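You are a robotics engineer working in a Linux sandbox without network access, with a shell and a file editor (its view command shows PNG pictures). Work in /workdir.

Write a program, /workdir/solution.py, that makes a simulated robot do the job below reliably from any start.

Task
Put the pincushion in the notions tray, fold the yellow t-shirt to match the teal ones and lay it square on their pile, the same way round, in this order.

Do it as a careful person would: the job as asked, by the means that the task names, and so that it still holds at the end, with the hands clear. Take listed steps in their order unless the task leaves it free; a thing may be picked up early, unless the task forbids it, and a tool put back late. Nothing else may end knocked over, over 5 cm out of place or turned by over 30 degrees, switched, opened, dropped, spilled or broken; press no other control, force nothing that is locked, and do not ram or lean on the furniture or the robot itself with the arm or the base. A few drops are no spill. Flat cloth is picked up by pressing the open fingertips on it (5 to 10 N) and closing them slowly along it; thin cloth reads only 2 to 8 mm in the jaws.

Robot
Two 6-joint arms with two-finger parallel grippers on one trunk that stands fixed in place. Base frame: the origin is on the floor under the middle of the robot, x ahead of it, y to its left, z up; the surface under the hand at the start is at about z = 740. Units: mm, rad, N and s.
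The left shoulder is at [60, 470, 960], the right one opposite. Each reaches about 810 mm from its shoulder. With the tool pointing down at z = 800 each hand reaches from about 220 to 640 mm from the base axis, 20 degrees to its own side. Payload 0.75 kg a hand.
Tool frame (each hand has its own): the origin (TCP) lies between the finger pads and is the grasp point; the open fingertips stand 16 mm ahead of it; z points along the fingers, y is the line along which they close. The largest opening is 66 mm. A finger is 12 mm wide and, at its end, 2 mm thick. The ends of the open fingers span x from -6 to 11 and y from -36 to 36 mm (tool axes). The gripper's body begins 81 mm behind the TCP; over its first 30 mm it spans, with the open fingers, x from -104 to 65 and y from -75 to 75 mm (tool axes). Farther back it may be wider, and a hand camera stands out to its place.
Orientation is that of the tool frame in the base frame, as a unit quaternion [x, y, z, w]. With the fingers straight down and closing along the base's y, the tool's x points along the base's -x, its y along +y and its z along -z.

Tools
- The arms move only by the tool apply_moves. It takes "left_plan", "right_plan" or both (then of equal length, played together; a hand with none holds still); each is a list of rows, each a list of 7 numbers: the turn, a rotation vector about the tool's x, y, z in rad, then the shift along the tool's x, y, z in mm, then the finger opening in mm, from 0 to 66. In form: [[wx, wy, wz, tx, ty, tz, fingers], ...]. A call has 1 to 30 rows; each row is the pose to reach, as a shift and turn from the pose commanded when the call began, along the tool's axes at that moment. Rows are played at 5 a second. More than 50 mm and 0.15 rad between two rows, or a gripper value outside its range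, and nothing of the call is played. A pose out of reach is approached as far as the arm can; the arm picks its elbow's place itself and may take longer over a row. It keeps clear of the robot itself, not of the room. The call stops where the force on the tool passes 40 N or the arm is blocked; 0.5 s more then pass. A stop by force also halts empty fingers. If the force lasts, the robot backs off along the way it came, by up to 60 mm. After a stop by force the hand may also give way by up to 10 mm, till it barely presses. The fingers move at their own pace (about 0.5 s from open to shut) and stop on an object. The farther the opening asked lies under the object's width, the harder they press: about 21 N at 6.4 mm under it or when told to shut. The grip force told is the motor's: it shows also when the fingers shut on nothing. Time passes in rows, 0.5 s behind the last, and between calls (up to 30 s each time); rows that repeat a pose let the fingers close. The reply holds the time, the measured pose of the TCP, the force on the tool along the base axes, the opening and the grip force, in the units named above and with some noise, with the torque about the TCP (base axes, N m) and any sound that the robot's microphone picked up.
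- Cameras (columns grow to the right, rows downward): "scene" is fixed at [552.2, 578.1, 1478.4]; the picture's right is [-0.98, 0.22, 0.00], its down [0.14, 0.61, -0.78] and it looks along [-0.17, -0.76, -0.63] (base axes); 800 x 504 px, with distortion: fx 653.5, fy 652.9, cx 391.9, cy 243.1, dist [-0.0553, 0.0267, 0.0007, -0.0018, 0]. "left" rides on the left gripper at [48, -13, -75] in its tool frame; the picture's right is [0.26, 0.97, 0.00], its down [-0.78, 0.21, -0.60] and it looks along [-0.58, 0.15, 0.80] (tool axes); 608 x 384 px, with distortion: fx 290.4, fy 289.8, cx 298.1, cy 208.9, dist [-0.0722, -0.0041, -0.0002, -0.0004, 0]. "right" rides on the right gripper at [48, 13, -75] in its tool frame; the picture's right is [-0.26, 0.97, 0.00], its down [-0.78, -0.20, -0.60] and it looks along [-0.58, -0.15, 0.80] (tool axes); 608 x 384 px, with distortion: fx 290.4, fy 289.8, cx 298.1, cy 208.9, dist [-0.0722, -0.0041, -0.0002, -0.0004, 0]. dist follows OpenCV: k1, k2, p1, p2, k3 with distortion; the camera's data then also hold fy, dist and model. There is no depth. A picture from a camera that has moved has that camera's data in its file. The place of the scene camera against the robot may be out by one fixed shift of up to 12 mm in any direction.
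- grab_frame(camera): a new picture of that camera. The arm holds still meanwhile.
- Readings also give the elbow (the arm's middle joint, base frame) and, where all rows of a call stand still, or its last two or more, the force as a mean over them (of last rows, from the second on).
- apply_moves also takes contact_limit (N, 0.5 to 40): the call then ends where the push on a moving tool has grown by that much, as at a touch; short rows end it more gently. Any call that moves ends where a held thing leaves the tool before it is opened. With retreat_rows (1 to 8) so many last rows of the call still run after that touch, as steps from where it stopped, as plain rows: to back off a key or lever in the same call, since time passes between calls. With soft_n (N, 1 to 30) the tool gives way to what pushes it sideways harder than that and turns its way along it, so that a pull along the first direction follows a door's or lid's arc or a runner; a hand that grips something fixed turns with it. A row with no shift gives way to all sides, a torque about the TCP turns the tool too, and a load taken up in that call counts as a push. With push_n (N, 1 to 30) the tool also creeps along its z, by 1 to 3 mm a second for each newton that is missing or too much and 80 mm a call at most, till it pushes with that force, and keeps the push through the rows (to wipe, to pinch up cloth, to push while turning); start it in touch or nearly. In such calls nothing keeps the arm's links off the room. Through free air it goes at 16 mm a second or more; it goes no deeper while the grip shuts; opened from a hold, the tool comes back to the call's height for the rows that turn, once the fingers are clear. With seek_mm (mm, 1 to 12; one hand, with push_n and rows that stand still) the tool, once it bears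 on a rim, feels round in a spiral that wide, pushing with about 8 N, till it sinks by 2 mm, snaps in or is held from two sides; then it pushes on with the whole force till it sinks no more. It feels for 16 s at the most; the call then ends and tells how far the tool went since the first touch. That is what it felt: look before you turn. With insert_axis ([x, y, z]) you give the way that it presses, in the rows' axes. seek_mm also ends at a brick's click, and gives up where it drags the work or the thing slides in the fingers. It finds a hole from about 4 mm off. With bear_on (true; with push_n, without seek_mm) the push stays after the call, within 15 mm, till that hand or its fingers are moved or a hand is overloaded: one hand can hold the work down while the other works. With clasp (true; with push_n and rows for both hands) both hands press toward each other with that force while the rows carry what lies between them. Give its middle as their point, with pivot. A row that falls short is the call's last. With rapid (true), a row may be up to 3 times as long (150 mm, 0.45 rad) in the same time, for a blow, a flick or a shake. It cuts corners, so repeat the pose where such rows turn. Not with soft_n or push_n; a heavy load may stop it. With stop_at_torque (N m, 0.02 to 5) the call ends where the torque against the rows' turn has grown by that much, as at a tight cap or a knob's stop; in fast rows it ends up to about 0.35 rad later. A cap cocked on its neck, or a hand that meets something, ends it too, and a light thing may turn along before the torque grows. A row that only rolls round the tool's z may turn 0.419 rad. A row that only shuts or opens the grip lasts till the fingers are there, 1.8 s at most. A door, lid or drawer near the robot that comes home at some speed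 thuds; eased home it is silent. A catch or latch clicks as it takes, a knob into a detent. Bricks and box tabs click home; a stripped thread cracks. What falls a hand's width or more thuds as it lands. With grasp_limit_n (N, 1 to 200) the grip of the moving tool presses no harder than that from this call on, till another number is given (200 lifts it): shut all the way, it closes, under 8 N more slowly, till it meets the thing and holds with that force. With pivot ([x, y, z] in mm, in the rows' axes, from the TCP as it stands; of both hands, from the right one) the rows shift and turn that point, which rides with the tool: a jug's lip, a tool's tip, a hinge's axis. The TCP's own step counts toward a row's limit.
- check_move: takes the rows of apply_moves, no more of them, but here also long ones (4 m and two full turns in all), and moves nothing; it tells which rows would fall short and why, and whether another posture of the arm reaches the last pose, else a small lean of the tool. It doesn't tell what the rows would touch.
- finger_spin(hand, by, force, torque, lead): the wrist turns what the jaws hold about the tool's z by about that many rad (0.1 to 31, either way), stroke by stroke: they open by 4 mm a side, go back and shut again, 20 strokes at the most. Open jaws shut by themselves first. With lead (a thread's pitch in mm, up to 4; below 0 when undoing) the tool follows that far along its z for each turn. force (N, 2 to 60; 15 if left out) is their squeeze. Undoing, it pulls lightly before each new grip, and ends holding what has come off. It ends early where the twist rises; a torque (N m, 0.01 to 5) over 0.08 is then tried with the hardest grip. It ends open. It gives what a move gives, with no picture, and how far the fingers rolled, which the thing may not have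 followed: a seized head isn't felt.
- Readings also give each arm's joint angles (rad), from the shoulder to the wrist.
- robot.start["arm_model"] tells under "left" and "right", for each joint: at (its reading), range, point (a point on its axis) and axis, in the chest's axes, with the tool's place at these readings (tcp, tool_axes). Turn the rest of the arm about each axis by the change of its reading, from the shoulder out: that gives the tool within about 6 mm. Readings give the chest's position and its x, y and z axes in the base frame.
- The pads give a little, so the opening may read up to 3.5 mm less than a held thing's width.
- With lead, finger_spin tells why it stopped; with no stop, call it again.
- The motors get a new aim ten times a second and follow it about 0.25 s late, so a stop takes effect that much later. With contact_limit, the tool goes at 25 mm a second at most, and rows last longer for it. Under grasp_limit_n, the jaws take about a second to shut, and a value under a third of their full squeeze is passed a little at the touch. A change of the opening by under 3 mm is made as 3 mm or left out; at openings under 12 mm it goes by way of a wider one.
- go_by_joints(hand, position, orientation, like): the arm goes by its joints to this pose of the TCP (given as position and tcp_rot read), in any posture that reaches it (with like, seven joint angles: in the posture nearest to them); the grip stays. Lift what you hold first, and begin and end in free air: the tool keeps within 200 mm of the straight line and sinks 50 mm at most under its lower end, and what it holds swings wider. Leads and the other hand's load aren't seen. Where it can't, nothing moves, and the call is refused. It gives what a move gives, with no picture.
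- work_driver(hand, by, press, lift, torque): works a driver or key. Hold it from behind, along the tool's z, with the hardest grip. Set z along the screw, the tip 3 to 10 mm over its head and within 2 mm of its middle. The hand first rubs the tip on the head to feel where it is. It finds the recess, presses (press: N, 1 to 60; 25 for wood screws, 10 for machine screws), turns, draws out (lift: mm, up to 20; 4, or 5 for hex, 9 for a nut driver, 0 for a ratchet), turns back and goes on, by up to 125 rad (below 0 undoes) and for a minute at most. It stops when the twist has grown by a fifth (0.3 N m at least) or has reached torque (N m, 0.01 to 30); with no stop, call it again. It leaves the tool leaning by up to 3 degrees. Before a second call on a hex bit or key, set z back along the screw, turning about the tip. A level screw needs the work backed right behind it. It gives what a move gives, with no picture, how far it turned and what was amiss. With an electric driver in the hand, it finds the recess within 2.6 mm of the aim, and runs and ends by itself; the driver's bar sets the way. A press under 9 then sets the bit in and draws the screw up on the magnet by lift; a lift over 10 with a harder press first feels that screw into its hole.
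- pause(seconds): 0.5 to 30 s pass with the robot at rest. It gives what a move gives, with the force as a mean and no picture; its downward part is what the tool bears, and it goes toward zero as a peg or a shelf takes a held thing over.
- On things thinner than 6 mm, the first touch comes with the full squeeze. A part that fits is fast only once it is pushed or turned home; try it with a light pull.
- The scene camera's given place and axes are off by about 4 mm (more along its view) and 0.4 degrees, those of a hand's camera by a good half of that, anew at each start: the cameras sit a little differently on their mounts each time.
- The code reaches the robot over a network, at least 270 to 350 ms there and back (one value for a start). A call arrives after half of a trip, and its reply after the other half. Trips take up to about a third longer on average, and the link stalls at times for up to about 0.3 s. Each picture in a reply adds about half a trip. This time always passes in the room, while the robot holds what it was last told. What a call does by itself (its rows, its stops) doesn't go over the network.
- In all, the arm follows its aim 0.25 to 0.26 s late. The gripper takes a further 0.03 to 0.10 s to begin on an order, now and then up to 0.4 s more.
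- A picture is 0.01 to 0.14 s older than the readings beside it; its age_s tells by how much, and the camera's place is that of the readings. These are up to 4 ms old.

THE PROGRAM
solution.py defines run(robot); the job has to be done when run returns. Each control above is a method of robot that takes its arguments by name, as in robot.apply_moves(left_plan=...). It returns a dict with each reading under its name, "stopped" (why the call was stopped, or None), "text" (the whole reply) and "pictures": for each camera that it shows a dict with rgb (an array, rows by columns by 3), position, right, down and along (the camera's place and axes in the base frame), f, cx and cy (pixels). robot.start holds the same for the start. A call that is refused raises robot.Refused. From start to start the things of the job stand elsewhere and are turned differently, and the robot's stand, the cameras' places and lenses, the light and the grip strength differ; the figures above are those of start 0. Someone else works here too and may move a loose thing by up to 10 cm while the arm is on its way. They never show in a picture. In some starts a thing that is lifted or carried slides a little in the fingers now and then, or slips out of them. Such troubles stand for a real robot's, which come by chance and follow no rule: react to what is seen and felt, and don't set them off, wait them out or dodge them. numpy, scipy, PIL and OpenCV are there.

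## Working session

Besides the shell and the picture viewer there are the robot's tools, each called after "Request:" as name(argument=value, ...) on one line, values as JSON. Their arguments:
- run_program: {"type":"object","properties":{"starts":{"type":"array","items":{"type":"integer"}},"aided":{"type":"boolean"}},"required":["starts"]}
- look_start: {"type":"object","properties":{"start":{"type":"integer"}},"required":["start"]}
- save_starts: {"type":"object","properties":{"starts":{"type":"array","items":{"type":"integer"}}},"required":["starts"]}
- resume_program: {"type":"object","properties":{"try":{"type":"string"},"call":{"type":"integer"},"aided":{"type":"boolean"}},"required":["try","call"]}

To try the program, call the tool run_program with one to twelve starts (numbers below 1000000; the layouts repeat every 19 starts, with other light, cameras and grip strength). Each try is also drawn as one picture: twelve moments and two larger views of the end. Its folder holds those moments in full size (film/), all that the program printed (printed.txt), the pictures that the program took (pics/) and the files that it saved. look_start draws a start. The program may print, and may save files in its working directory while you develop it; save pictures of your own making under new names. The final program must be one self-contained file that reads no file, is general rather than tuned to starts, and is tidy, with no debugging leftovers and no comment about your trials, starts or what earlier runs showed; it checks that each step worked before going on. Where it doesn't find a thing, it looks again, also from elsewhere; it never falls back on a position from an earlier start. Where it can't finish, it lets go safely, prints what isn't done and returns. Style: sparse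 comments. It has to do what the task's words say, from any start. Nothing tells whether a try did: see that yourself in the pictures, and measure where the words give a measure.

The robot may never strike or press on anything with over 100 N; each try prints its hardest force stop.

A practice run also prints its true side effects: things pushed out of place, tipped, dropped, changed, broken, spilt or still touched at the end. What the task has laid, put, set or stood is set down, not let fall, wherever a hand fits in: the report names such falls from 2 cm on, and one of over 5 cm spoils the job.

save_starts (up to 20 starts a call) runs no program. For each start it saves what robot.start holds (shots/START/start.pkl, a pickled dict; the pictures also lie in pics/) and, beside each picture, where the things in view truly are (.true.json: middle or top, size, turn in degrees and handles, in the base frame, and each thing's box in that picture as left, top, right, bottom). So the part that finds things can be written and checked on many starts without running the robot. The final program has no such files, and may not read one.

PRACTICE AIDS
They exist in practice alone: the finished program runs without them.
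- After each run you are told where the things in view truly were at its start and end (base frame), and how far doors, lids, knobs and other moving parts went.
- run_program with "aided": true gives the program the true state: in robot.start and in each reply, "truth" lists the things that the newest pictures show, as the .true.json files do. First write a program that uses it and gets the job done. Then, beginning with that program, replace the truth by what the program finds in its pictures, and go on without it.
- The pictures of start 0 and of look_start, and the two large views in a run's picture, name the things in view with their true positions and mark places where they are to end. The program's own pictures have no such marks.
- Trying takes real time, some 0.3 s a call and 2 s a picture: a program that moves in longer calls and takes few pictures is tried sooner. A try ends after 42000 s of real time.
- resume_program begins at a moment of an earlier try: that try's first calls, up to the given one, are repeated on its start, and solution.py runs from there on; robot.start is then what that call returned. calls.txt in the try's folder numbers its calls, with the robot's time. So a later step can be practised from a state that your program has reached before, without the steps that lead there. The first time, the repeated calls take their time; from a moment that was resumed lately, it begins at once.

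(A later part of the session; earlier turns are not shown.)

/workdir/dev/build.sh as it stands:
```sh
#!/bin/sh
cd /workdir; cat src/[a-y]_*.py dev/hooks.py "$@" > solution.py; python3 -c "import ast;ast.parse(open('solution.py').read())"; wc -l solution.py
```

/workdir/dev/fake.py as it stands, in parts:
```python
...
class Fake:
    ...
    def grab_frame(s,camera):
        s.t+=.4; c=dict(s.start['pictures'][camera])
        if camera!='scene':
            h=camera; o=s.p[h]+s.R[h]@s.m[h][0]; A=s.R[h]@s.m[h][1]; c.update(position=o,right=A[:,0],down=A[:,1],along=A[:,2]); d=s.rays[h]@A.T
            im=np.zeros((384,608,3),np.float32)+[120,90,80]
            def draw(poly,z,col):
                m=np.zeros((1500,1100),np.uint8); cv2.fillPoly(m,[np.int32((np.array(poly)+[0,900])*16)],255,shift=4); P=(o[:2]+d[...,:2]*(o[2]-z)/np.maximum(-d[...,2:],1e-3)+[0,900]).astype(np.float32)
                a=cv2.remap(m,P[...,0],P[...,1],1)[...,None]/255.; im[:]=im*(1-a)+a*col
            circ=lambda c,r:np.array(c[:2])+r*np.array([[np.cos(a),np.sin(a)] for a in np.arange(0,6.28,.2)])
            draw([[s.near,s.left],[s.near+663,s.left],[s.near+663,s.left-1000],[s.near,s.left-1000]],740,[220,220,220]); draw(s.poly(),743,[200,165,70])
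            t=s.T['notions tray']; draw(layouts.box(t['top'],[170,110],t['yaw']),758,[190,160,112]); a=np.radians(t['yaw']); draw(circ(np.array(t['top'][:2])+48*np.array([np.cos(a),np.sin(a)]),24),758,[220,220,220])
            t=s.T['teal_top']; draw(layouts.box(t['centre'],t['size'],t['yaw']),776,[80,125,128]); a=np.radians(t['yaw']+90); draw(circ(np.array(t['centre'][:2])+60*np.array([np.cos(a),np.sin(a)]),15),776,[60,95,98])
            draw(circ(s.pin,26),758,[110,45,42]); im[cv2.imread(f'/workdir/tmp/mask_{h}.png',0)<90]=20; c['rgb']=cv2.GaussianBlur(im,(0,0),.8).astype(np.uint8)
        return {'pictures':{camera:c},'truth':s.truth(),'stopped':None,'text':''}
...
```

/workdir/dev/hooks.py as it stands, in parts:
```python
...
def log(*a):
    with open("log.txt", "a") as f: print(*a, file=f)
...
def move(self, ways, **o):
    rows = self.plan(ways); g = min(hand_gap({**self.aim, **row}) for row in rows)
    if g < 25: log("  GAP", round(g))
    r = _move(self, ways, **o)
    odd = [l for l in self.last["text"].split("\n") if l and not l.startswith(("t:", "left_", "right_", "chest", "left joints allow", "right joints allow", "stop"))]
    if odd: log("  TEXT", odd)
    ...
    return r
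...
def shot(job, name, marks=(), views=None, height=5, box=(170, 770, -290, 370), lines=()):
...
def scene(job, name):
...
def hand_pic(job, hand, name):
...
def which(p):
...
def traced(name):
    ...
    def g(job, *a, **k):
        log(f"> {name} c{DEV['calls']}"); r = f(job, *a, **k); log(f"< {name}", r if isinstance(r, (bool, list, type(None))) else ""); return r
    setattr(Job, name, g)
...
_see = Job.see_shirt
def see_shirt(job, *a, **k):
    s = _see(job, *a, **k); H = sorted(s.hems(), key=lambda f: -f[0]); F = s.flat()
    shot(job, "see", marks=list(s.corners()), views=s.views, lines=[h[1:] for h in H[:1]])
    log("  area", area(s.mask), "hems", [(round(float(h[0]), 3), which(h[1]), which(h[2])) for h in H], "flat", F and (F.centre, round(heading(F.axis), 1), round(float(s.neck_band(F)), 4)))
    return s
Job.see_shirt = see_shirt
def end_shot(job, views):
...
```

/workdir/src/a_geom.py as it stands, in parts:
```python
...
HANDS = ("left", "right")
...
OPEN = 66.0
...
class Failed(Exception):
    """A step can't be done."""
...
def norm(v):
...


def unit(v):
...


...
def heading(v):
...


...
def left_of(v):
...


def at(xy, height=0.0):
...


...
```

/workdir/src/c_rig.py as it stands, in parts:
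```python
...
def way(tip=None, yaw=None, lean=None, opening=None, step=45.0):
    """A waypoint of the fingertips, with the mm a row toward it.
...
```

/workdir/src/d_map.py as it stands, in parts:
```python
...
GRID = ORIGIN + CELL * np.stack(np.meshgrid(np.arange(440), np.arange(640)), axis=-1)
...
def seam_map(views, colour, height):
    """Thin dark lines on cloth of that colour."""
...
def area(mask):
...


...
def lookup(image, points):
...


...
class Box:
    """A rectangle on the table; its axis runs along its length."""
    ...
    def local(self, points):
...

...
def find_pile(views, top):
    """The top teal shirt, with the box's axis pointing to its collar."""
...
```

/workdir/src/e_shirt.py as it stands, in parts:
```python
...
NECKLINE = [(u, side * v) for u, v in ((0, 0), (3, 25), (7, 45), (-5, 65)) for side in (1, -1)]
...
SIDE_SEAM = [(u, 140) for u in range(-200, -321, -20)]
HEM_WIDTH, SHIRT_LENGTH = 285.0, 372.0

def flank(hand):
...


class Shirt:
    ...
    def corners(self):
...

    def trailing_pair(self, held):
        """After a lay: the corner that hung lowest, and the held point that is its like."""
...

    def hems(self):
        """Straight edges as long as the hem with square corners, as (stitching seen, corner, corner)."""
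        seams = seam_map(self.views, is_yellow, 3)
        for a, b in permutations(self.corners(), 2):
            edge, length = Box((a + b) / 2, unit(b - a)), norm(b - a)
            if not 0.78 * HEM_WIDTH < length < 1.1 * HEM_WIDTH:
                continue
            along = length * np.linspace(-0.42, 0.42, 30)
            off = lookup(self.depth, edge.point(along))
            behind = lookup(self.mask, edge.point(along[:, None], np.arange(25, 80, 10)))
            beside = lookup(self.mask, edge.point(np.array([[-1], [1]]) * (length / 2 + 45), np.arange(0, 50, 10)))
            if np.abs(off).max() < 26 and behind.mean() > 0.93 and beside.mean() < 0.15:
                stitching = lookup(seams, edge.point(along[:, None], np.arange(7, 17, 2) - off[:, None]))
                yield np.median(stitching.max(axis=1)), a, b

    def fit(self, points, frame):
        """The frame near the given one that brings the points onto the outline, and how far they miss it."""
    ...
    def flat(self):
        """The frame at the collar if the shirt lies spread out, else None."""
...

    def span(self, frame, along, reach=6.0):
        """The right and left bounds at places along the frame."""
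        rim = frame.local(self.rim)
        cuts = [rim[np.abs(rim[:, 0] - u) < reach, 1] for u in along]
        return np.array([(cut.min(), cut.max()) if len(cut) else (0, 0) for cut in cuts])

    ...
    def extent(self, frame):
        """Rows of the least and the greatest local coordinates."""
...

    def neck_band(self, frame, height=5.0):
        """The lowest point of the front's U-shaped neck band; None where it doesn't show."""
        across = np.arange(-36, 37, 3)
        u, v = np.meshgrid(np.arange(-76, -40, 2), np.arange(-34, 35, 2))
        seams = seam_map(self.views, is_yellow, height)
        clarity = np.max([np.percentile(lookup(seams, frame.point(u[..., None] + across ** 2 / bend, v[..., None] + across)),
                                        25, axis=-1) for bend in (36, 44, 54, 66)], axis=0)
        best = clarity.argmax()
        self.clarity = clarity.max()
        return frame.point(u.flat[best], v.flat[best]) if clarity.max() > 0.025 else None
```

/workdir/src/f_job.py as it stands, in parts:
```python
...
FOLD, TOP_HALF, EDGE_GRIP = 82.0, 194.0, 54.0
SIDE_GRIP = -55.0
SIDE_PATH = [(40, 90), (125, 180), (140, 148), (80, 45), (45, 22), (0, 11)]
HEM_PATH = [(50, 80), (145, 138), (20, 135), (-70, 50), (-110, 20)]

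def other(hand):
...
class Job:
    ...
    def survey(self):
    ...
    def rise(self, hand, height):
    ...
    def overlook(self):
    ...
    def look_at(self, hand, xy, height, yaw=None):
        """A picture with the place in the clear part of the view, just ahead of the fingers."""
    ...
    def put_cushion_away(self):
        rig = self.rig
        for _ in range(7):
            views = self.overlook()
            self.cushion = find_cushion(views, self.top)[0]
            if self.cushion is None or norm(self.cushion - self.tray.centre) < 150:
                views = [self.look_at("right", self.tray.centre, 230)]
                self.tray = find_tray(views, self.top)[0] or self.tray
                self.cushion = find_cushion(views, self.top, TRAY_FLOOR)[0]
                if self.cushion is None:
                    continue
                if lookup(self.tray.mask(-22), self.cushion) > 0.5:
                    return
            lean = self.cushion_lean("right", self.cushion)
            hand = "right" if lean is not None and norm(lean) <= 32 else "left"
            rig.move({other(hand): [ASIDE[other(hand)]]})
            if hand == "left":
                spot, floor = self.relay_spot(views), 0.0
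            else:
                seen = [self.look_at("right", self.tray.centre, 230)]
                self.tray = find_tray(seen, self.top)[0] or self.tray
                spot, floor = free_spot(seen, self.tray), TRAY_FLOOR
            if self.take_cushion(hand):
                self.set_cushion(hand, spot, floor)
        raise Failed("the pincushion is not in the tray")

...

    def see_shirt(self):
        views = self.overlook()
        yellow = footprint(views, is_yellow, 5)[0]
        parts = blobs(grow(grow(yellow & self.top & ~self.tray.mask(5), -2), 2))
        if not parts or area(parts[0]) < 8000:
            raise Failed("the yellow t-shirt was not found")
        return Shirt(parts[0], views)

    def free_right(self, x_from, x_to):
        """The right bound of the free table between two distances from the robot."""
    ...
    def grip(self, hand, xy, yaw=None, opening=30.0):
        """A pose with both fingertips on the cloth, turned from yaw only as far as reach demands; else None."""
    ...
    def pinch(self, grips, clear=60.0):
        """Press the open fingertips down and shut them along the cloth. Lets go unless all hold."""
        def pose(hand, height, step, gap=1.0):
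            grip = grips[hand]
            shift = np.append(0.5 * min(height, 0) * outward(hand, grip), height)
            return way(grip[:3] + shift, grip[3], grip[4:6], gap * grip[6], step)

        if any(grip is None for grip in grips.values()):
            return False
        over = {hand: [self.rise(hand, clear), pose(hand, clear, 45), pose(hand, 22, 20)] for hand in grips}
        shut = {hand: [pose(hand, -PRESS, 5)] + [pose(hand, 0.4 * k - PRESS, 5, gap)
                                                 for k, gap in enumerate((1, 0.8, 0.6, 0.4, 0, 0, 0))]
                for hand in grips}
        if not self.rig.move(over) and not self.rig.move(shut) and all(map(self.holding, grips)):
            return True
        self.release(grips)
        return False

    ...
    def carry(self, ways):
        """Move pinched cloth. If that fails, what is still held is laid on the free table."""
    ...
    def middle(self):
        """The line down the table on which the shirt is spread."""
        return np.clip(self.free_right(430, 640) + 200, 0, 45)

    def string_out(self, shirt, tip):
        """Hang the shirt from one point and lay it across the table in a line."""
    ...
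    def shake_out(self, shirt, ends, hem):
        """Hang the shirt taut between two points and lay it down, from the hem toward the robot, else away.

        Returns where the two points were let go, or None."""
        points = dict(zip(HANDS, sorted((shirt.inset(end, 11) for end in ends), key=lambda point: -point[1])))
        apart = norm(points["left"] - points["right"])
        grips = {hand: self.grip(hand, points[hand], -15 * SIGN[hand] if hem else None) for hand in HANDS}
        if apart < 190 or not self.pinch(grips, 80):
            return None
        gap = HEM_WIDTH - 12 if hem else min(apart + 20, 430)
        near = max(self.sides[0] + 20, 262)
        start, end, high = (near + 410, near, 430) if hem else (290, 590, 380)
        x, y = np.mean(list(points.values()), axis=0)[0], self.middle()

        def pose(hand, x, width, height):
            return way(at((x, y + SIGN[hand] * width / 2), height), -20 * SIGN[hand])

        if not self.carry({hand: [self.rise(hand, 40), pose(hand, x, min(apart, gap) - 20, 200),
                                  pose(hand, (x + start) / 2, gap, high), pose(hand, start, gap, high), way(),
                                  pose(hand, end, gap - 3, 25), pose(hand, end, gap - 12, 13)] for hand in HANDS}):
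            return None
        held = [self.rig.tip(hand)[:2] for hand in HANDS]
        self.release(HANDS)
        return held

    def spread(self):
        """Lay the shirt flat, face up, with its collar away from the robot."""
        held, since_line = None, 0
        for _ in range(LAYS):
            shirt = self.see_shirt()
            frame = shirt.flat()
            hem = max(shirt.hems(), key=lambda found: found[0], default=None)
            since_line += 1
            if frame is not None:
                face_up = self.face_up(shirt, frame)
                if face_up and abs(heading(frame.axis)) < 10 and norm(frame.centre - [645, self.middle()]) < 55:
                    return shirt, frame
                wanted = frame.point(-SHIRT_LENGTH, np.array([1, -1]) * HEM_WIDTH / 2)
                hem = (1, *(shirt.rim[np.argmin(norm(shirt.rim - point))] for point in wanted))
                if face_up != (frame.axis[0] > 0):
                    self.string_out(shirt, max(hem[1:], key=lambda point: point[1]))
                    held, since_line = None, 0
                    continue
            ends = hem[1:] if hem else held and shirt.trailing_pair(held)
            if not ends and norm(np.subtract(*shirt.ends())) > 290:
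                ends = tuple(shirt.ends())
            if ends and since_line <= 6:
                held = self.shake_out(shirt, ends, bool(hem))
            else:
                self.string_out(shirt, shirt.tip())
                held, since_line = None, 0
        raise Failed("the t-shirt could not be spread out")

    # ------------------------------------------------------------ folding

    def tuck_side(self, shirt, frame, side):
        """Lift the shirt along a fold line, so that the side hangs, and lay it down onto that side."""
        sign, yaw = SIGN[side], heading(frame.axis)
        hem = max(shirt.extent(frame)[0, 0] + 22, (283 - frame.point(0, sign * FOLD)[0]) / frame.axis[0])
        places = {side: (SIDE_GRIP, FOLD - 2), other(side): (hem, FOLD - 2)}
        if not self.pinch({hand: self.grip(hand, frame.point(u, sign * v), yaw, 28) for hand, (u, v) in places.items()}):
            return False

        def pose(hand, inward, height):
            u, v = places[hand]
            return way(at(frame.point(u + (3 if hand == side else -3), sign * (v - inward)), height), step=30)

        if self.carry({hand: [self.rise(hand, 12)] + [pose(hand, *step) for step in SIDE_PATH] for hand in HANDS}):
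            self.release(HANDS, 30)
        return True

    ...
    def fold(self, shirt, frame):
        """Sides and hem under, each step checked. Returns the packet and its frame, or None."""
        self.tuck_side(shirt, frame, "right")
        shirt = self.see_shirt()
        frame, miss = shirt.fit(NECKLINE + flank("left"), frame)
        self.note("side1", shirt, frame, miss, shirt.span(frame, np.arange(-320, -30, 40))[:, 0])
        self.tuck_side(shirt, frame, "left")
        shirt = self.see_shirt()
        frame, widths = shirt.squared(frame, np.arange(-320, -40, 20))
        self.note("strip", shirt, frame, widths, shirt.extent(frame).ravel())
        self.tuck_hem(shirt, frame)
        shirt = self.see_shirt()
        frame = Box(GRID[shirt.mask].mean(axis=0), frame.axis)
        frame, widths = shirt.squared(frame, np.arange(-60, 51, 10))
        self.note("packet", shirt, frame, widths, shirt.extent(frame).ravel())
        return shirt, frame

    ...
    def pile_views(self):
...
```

```bash
cd /workdir && python3 - <<'E'
s=open('src/e_shirt.py').read()
i=s.index('    def hems'); j=s.index('    def fit')
s=s[:i]+'''    def hem(self):
        """The corners of a straight, stitched edge as long as the hem, else None."""
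        seams, best, found = seam_map(self.views, is_yellow, 3), 0.027, None
        for a, b in permutations(self.corners(), 2):
            edge, length = Box((a + b) / 2, unit(b - a)), norm(b - a)
            if not 0.75 * HEM_WIDTH < length < 1.1 * HEM_WIDTH:
                continue
            along = length * np.linspace(-0.42, 0.42, 30)
            off = lookup(self.depth, edge.point(along))
            behind = lookup(self.mask, edge.point(along[:, None], np.arange(25, 80, 10)))
            beside = lookup(self.mask, edge.point(np.array([[-1], [1]]) * (length / 2 + 45), np.arange(0, 50, 10)))
            stitching = np.median(lookup(seams, edge.point(along[:, None], np.arange(7, 17, 2) - off[:, None])).max(axis=1))
            if np.abs(off).max() < 26 and behind.mean() > 0.93 and beside.mean() < 0.15 and stitching > best:
                best, found = stitching, (a, b)
        return found

'''+s[j:]
s=s.replace("        self.clarity = clarity.max()\n","")
s=s.replace('''    def span(self''','''    def outermost(self, frame, along, across):
        """The two points of the outline that lie farthest along a direction and its mirror image."""
        rim = frame.local(self.rim)
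        return tuple(self.rim[np.argmax(rim @ [along, side * across])] for side in (1, -1))

    def centred(self, frame, sides=(1, -1)):
        """The frame through the middles of the front's neck band and of the waist; None if no band shows."""
        band = self.neck_band(frame)
        if band is None:
            return None
        right, left = np.median(self.span(frame, np.arange(-300, -210, 20)), axis=0)
        across = np.mean([(left if side > 0 else right) - side * HEM_WIDTH / 2 for side in sides])
        axis = unit(band - frame.point(-260, across))
        return Box(band + NECK_DEPTH * axis, axis)

    def span(self''')
s=s.replace('HEM_WIDTH, SHIRT_LENGTH = 285.0, 372.0','HEM_WIDTH, SHIRT_LENGTH, NECK_DEPTH = 283.0, 372.0, 60.0')
open('src/e_shirt.py','w').write(s)

s=open('src/f_job.py').read()
s=s.replace("SIDE_PATH = [(40, 90), (125, 180), (140, 148), (80, 45), (45, 22), (0, 11)]","""SIDE_PATH = {"right": [(40, 90), (125, 180), (140, 148), (80, 45), (35, 22), (-18, 11)],
             "left": [(40, 90), (125, 178), (168, 142), (88, 48), (35, 22), (-18, 11)]}""")
s=s.replace("for step in SIDE_PATH]","for step in SIDE_PATH[side]]")
s=s.replace("HEM_PATH = [(50, 80), (145, 138), (20, 135), (-70, 50), (-110, 20)]","HEM_PATH = [(50, 80), (140, 125), (20, 122), (-70, 50), (-110, 20)]")
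s=s.replace("other(side): (hem, FOLD - 2)}","other(side): (hem, FOLD + 2)}")
s=s.replace("np.clip(self.free_right(430, 640) + 200, 0, 45)","np.clip(self.free_right(430, 640) + 215, 30, 50)")
s=s.replace("start, end, high = (near + 410, near, 430) if hem else (290, 590, 380)","start, end, high = (700, near, 400) if hem else (290, 590, 380)")
s=s.replace("""        if not self.carry({hand: [self.rise(hand, 40), pose(hand, x, min(apart, gap) - 20, 200),
                                  pose(hand, (x + start) / 2, gap, high), pose(hand, start, gap, high), way(),
                                  pose(hand, end, gap - 3, 25), pose(hand, end, gap - 12, 13)] for hand in HANDS}):
            return None
""","""        lift = {hand: [self.rise(hand, 40), pose(hand, x, min(apart, gap) - 20, 200),
                       pose(hand, (x + start) / 2, gap, high + 20), pose(hand, start, gap, high)] for hand in HANDS}
        lay = {hand: [pose(hand, end + 0.06 * (start - end), gap - 3, 28), pose(hand, end, gap - 8, 13)] for hand in HANDS}
        if not self.carry(lift) or not self.carry(lay):
            return None
""")
i=s.index('    def spread'); j=s.index('    # ------------------------------------------------------------ folding')
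s=s[:i]+'''    def spread(self):
        """Lay the shirt flat, face up, with its collar away from the robot."""
        held, lays, hem_lays = None, 0, 0
        for _ in range(LAYS):
            shirt = self.see_shirt()
            frame, hem, tip = shirt.flat(), shirt.hem(), shirt.tip()
            ends = hem or held and shirt.trailing_pair(held) or tuple(shirt.ends())
            if frame is not None:
                front, smooth = shirt.centred(frame), np.ptp(shirt.extent(frame)[:, 0]) > SHIRT_LENGTH - 12
                if front and smooth and abs(heading(front.axis)) < 8 and norm(front.centre - [620, self.middle()]) < 50:
                    return shirt, front
                ends = hem = shirt.outermost(frame, -1, 1)
                if (front or smooth) and bool(front) != (frame.axis[0] > 0):
                    ends, tip = None, max(hem, key=lambda point: point[1])
            if hem and ends and hem_lays >= 2:
                edge = Box(np.mean(hem, axis=0), left_of(unit(hem[1] - hem[0])))
                ahead = np.sign(edge.local(GRID[shirt.mask])[:, 0].mean())
                ends, hem = shirt.outermost(edge, 0.3 * ahead, 1), None
            far_apart = ends and norm(ends[0] - ends[1]) > (200 if hem else 280)
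            held = far_apart and lays < 8 and self.shake_out(shirt, ends, bool(hem))
            lays, hem_lays = lays + 1, (hem_lays + 1) * bool(hem)
            if not held and not self.disturbed(shirt):
                self.string_out(shirt, tip)
                lays = hem_lays = 0
        raise Failed("the t-shirt could not be spread out")

    def disturbed(self, shirt):
        """Whether the cloth has been touched since it was last seen."""
        return self.touched

'''+s[j:]
s=s.replace("            if not held and not self.disturbed(shirt):","            if not self.touched:").replace('''    def disturbed(self, shirt):
        """Whether the cloth has been touched since it was last seen."""
        return self.touched

''','')
s=s.replace("        views = self.overlook()\n        yellow =","        views, self.touched = self.overlook(), False\n        yellow =")
s=s.replace("        over = {hand: [self.rise(hand, clear), pose(hand, clear, 45)","        self.touched = True\n        over = {hand: [self.rise(hand, clear), pose(hand, clear, 45)")
s=s.replace('''        frame, miss = shirt.fit(NECKLINE + flank("left"), frame)
''','''        frame, miss = shirt.fit(NECKLINE + flank("left"), frame)
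        frame = shirt.centred(frame, [1]) or frame
''')
open('src/f_job.py','w').write(s)

s=open('dev/hooks.py').read()
i=s.index('def see_shirt'); j=s.index('Job.see_shirt =')
s=s[:i]+'''def see_shirt(job, *a, **k):
    s = _see(job, *a, **k); H = s.hem(); F = s.flat()
    shot(job, "see", marks=list(s.corners()), views=s.views, lines=[H] if H else [])
    log("  area", area(s.mask), "hem", H and (which(H[0]), which(H[1])), "flat", F and (F.centre, round(heading(F.axis), 1), np.ptp(s.extent(F)[:, 0]).round(), s.neck_band(F) is not None))
    return s
'''+s[j:]
s=s.replace('r if isinstance(r, (bool, list, type(None))) else ""','r if isinstance(r, (bool, type(None))) else ""')
open('dev/hooks.py','w').write(s)
E
cat > dev/y2.py <<'E'
def note(job, name, shirt, frame, *a): log("NOTE", name, frame.centre, round(heading(frame.axis), 1), *a)
Job.note = note
def watch(job, name):
    hand_pic(job, "left", name + "_l"); scene(job, name)
def observer(job): job.rig.move({"left": [job.rise("left", 150), way((400, 215, 950), -90, (0, -6), OPEN)]})
def final_views(job):
    P = job.pile; V = job.pile_views()
    V += [job.look_at("right", P.point(a, b), 330, yaw) for a, b, yaw in ((70, 40, 20), (-20, -70, 80), (20, 110, -20))]
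    return V
def edge_of(shirt, frame):
    low, high = shirt.extent(frame); middle = (low[0] + high[0]) / 2
    right, left = np.median(shirt.span(frame, middle + np.arange(-30, 31, 10)), axis=0); return middle, right, left
def by_pinch(job, shirt, frame, H):
    rig, pile = job.rig, job.pile; middle, right, left = edge_of(shirt, frame)
    point = frame.point(middle - 4, right + EDGE_GRIP - 30)
    job.pinch({"right": job.grip("right", point, heading(frame.axis), 60)})
    stop = EDGE_GRIP - (left - right) / 2 - 15
    pose = lambda across, height, step=20, opening=None: way(at(pile.point(0, across), height), heading(pile.axis), None, opening, step)
    first = point - 25 * left_of(frame.axis)
    rig.move({"right": [job.rise("right", 15), way(at(first, 70), step=15), way(at(first, H), step=15)]}); watch(job, "up")
    rig.move({"right": [pose(100, H)]}); watch(job, "edge")
    if H > 160: rig.move({"right": [pose(85, 152), pose(25, 115)]})
    else: rig.move({"right": [pose(20, H)]})
    watch(job, "on")
    rig.move({"right": [pose(stop + 5, 80), pose(stop, 61, 8)]}); watch(job, "down")
    rig.move({"right": [pose(stop - gap / 2, 61 + k, opening=gap) for k, gap in enumerate((14, 26, 38, 52, 66, 66))] + [pose(stop - 33, 120)]})
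def by_scoop(job, shirt, frame, H, level):
    rig, pile = job.rig, job.pile; middle, right, left = edge_of(shirt, frame); side = left_of(frame.axis); D = 48
    def low(inside, height, gap, step):
        return way(at(frame.point(middle - 4, right + inside + 0.354 * gap), height + 0.354 * gap), heading(frame.axis), 45 * side, gap, step)
    rig.move({"right": [job.rise("right", 120), low(-22, 70, 66, 45), low(-22, 14, 66, 20)]})
    rig.move({"right": [low(-20, -4, 66, 6), low(22, -4, 66, 7)]}); watch(job, "under")
    rig.move({"right": [low(22 + (D - 22) * k / 6, -3, g, 20) for k, g in zip((1, 2, 3, 4, 5, 6, 6, 6), (55, 44, 33, 22, 11, 0, 0, 0))]}); watch(job, "shut")
    stop = D - (left - right) / 2 - 5; pv = left_of(pile.axis)
    pose = lambda across, height, lean, step=20, opening=None: way(at(pile.point(0, across), height), heading(pile.axis), lean * pv, opening, step)
    point = frame.point(middle - 4, right + D - 15)
    rig.move({"right": [job.rise("right", 20), way(at(point, H), lean=level * side, step=15)]}); watch(job, "up")
    rig.move({"right": [pose(100, H, level)]}); watch(job, "edge")
    rig.move({"right": [pose(25, H - 10, level)]}); watch(job, "on")
    rig.move({"right": [pose(stop + 3, 75, 55), pose(stop, 52, 55, 8)]}); watch(job, "down")
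    rig.move({"right": [pose(stop + 0.29 * g, 52 + 0.41 * g, 55, opening=g) for g in (14, 24, 34, 44)] + [pose(stop - 65, 52 + 18, 55, 12), pose(stop - 80, 130, 55)]})
def pat(job, shirt, frame):
    for u, v in ((-75, 50), (-75, -50), (-75, 0), (0, 55), (0, -55), (55, 40), (55, -40)):
        g = job.grip("right", frame.point(u, v), 0, 20); P = lambda h, st: way(at(g, h), g[3], g[4:6], 20, st)
        job.rig.move({"right": [job.rise("right", 65), P(65, 45), P(-4, 20), way(), way(), P(65, 30)]})
    shirt = job.see_shirt(); return shirt
VAR = {0: ("p", 105), 1: ("s", 100, 65), 2: ("s", 135, 75), 4: ("p", 135), 6: ("p", 175), 8: ("s", 135, 60), 9: ("p", 175), 11: ("p", 105), 12: ("s", 100, 65), 13: ("p", 135), 14: ("s", 165, 70), 17: ("s", 115, 80)}
def experiment(job, L):
    T = DEV["truth"]; var = VAR.get(L, ("p", 135)); log("VAR", var)
    job.survey()
    job.put_cushion_away()
    log("cushion", job.cushion, T["pincushion"]["centre"], "tray", vars(job.tray), T["notions tray"].get("top"))
    shirt, frame = job.fold(*job.spread())
    if L in (6, 13): shirt = pat(job, shirt, frame)
    observer(job)
    job.pile = find_pile(job.pile_views(), job.top)[0]; job.pile.centre = job.pile.point(3, 2); log("pile", vars(job.pile), T["teal_top"])
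    (by_pinch if var[0] == "p" else by_scoop)(job, shirt, frame, *var[1:])
    V = final_views(job); end_shot(job, V[:2]); watch(job, "end")
LAYS = 10
E
sed -i 's/draw(s.poly(),743,\[200,165,70\])/&; a_=np.arange(-46,47,4.); U=np.c_[s.poly()[8][0]-60+a_**2\/48,s.poly()[8][1]+a_]; draw(np.r_[U-[2,0],U[::-1]+[2,0]],743,[150,120,50])/' dev/fake.py
dev/build.sh dev/y2.py && python3 dev/fake.py N 1 2 6 14 17| tail -12; grep -E "GAP|NOTE|area" tmp/fake/log.txt | cut -c1-150; sed -n '/^pile/,$p' tmp/fake/log.txt | grep "^  c" | cut -c1-100
```

```text
1293 solution.py
    ~~~~~~~~~~~~~~~~~~~~^^
  File "/workdir/solution.py", line 905, in put_cushion_away
    raise Failed("the pincushion is not in the tray")
Failed: the pincushion is not in the tray

wall 9 t 175.05000000000018
start 6
wall 12 t 240.55000000000027
start 14
wall 12 t 209.60000000000022
start 17
wall 12 t 208.60000000000022
  area 115364.0 hem None flat (array([597.4,  29.9]), -0.1, np.float64(388.0), True)
  GAP 15
  GAP 19
  GAP 22
  area 115360.0 hem None flat (array([597.5,  32.1]), 0.5, np.float64(389.0), True)
NOTE side1 [599.4  31. ] 0.5 0.9772607707792287 [-138.  -138.4 -138.8 -139.1 -155.5 -201.9 -212.2 -130.5]
  area 115336.0 hem None flat (array([597.4,  30.1]), -0.1, np.float64(388.0), True)
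NOTE strip [599.4  29.8] 0.1 [280.1 280.1 280.1 280.1 280.1 280.1 280.1 280.1 302.  386.  402.  414.1 424.  372. ] [-383.5 -211.7    4.6  212.3]
  area 115360.0 hem None flat (array([597.5,  32.1]), 0.5, np.float64(389.0), True)
NOTE packet [409.3  30. ] -0.1 [280. 280. 280. 280. 280. 280. 280. 280. 282. 288. 378. 388.] [-193.5 -211.8  194.8  212.2]
  c87 t=169.0 w=10 | r [406, -109, 777, 0, 0, 45, 66] err [6.1 6.1 8.1] F [0 0 0] op 66.0 
  c88 t=171.9 w=10 | r [406, -65, 759, 0, 0, 45, 66] err [5.2 6.4 8.5] F [0 0 0] op 66.0 
  c91 t=175.1 w=10 | r [406, -62, 737, 0, 0, 45, 0] err [5.7 7.  8.8] F [0 0 0] op 3 
  c94 t=178.4 w=10 | r [406, -77, 855, 0, -14, 64, 0] err [ 9.   3.2 22.3] F [0 0 0] op 3 
  c97 t=182.0 w=11 | r [302, -241, 855, 11, -15, 79, 0] err [-0.7 -0.9  2.2] F [0 0 0] op 3 
  c100 t=184.5 w=11 | r [317, -315, 845, 11, -15, 79, 0] err [ 5.4 -1.9  2.4] F [0 0 0] op 3 
  c103 t=187.9 w=11 | r [340, -435, 792, 11, -11, 54, 0] err [ 7.6 -3.6  1.9] F [0 0 0] op 3 
  c106 t=192.6 w=11 | r [355, -513, 870, 11, -11, 54, 44] err [ 5.8 -5.   9.6] F [0 0 0] op 44.0 
  c107 t=195.4 w=11 | r [231, -340, 1040, 0, -12, 0, 66] err [2.4 2.1 5.6] F [0 0 0] op 66.0 
  c109 t=198.5 w=11 | r [263, -408, 1040, 50, -8, -9, 66] err [-0.2 -2.   2.9] F [0 0 0] op 66.0 
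  c111 t=200.9 w=11 | r [289, -321, 1070, 20, -11, -4, 66] err [1.1 2.9 6.1] F [0 0 0] op 66.0 
  c113 t=204.2 w=11 | r [298, -510, 1070, 80, -2, -12, 66] err [-1.2 -2.1  3.5] F [0 0 0] op 66.0 
  c115 t=208.6 w=12 | r [230, -194, 1070, -20, -11, 4, 66] err [0.5 4.5 7. ] F [0 0 0] op 66.0 
```

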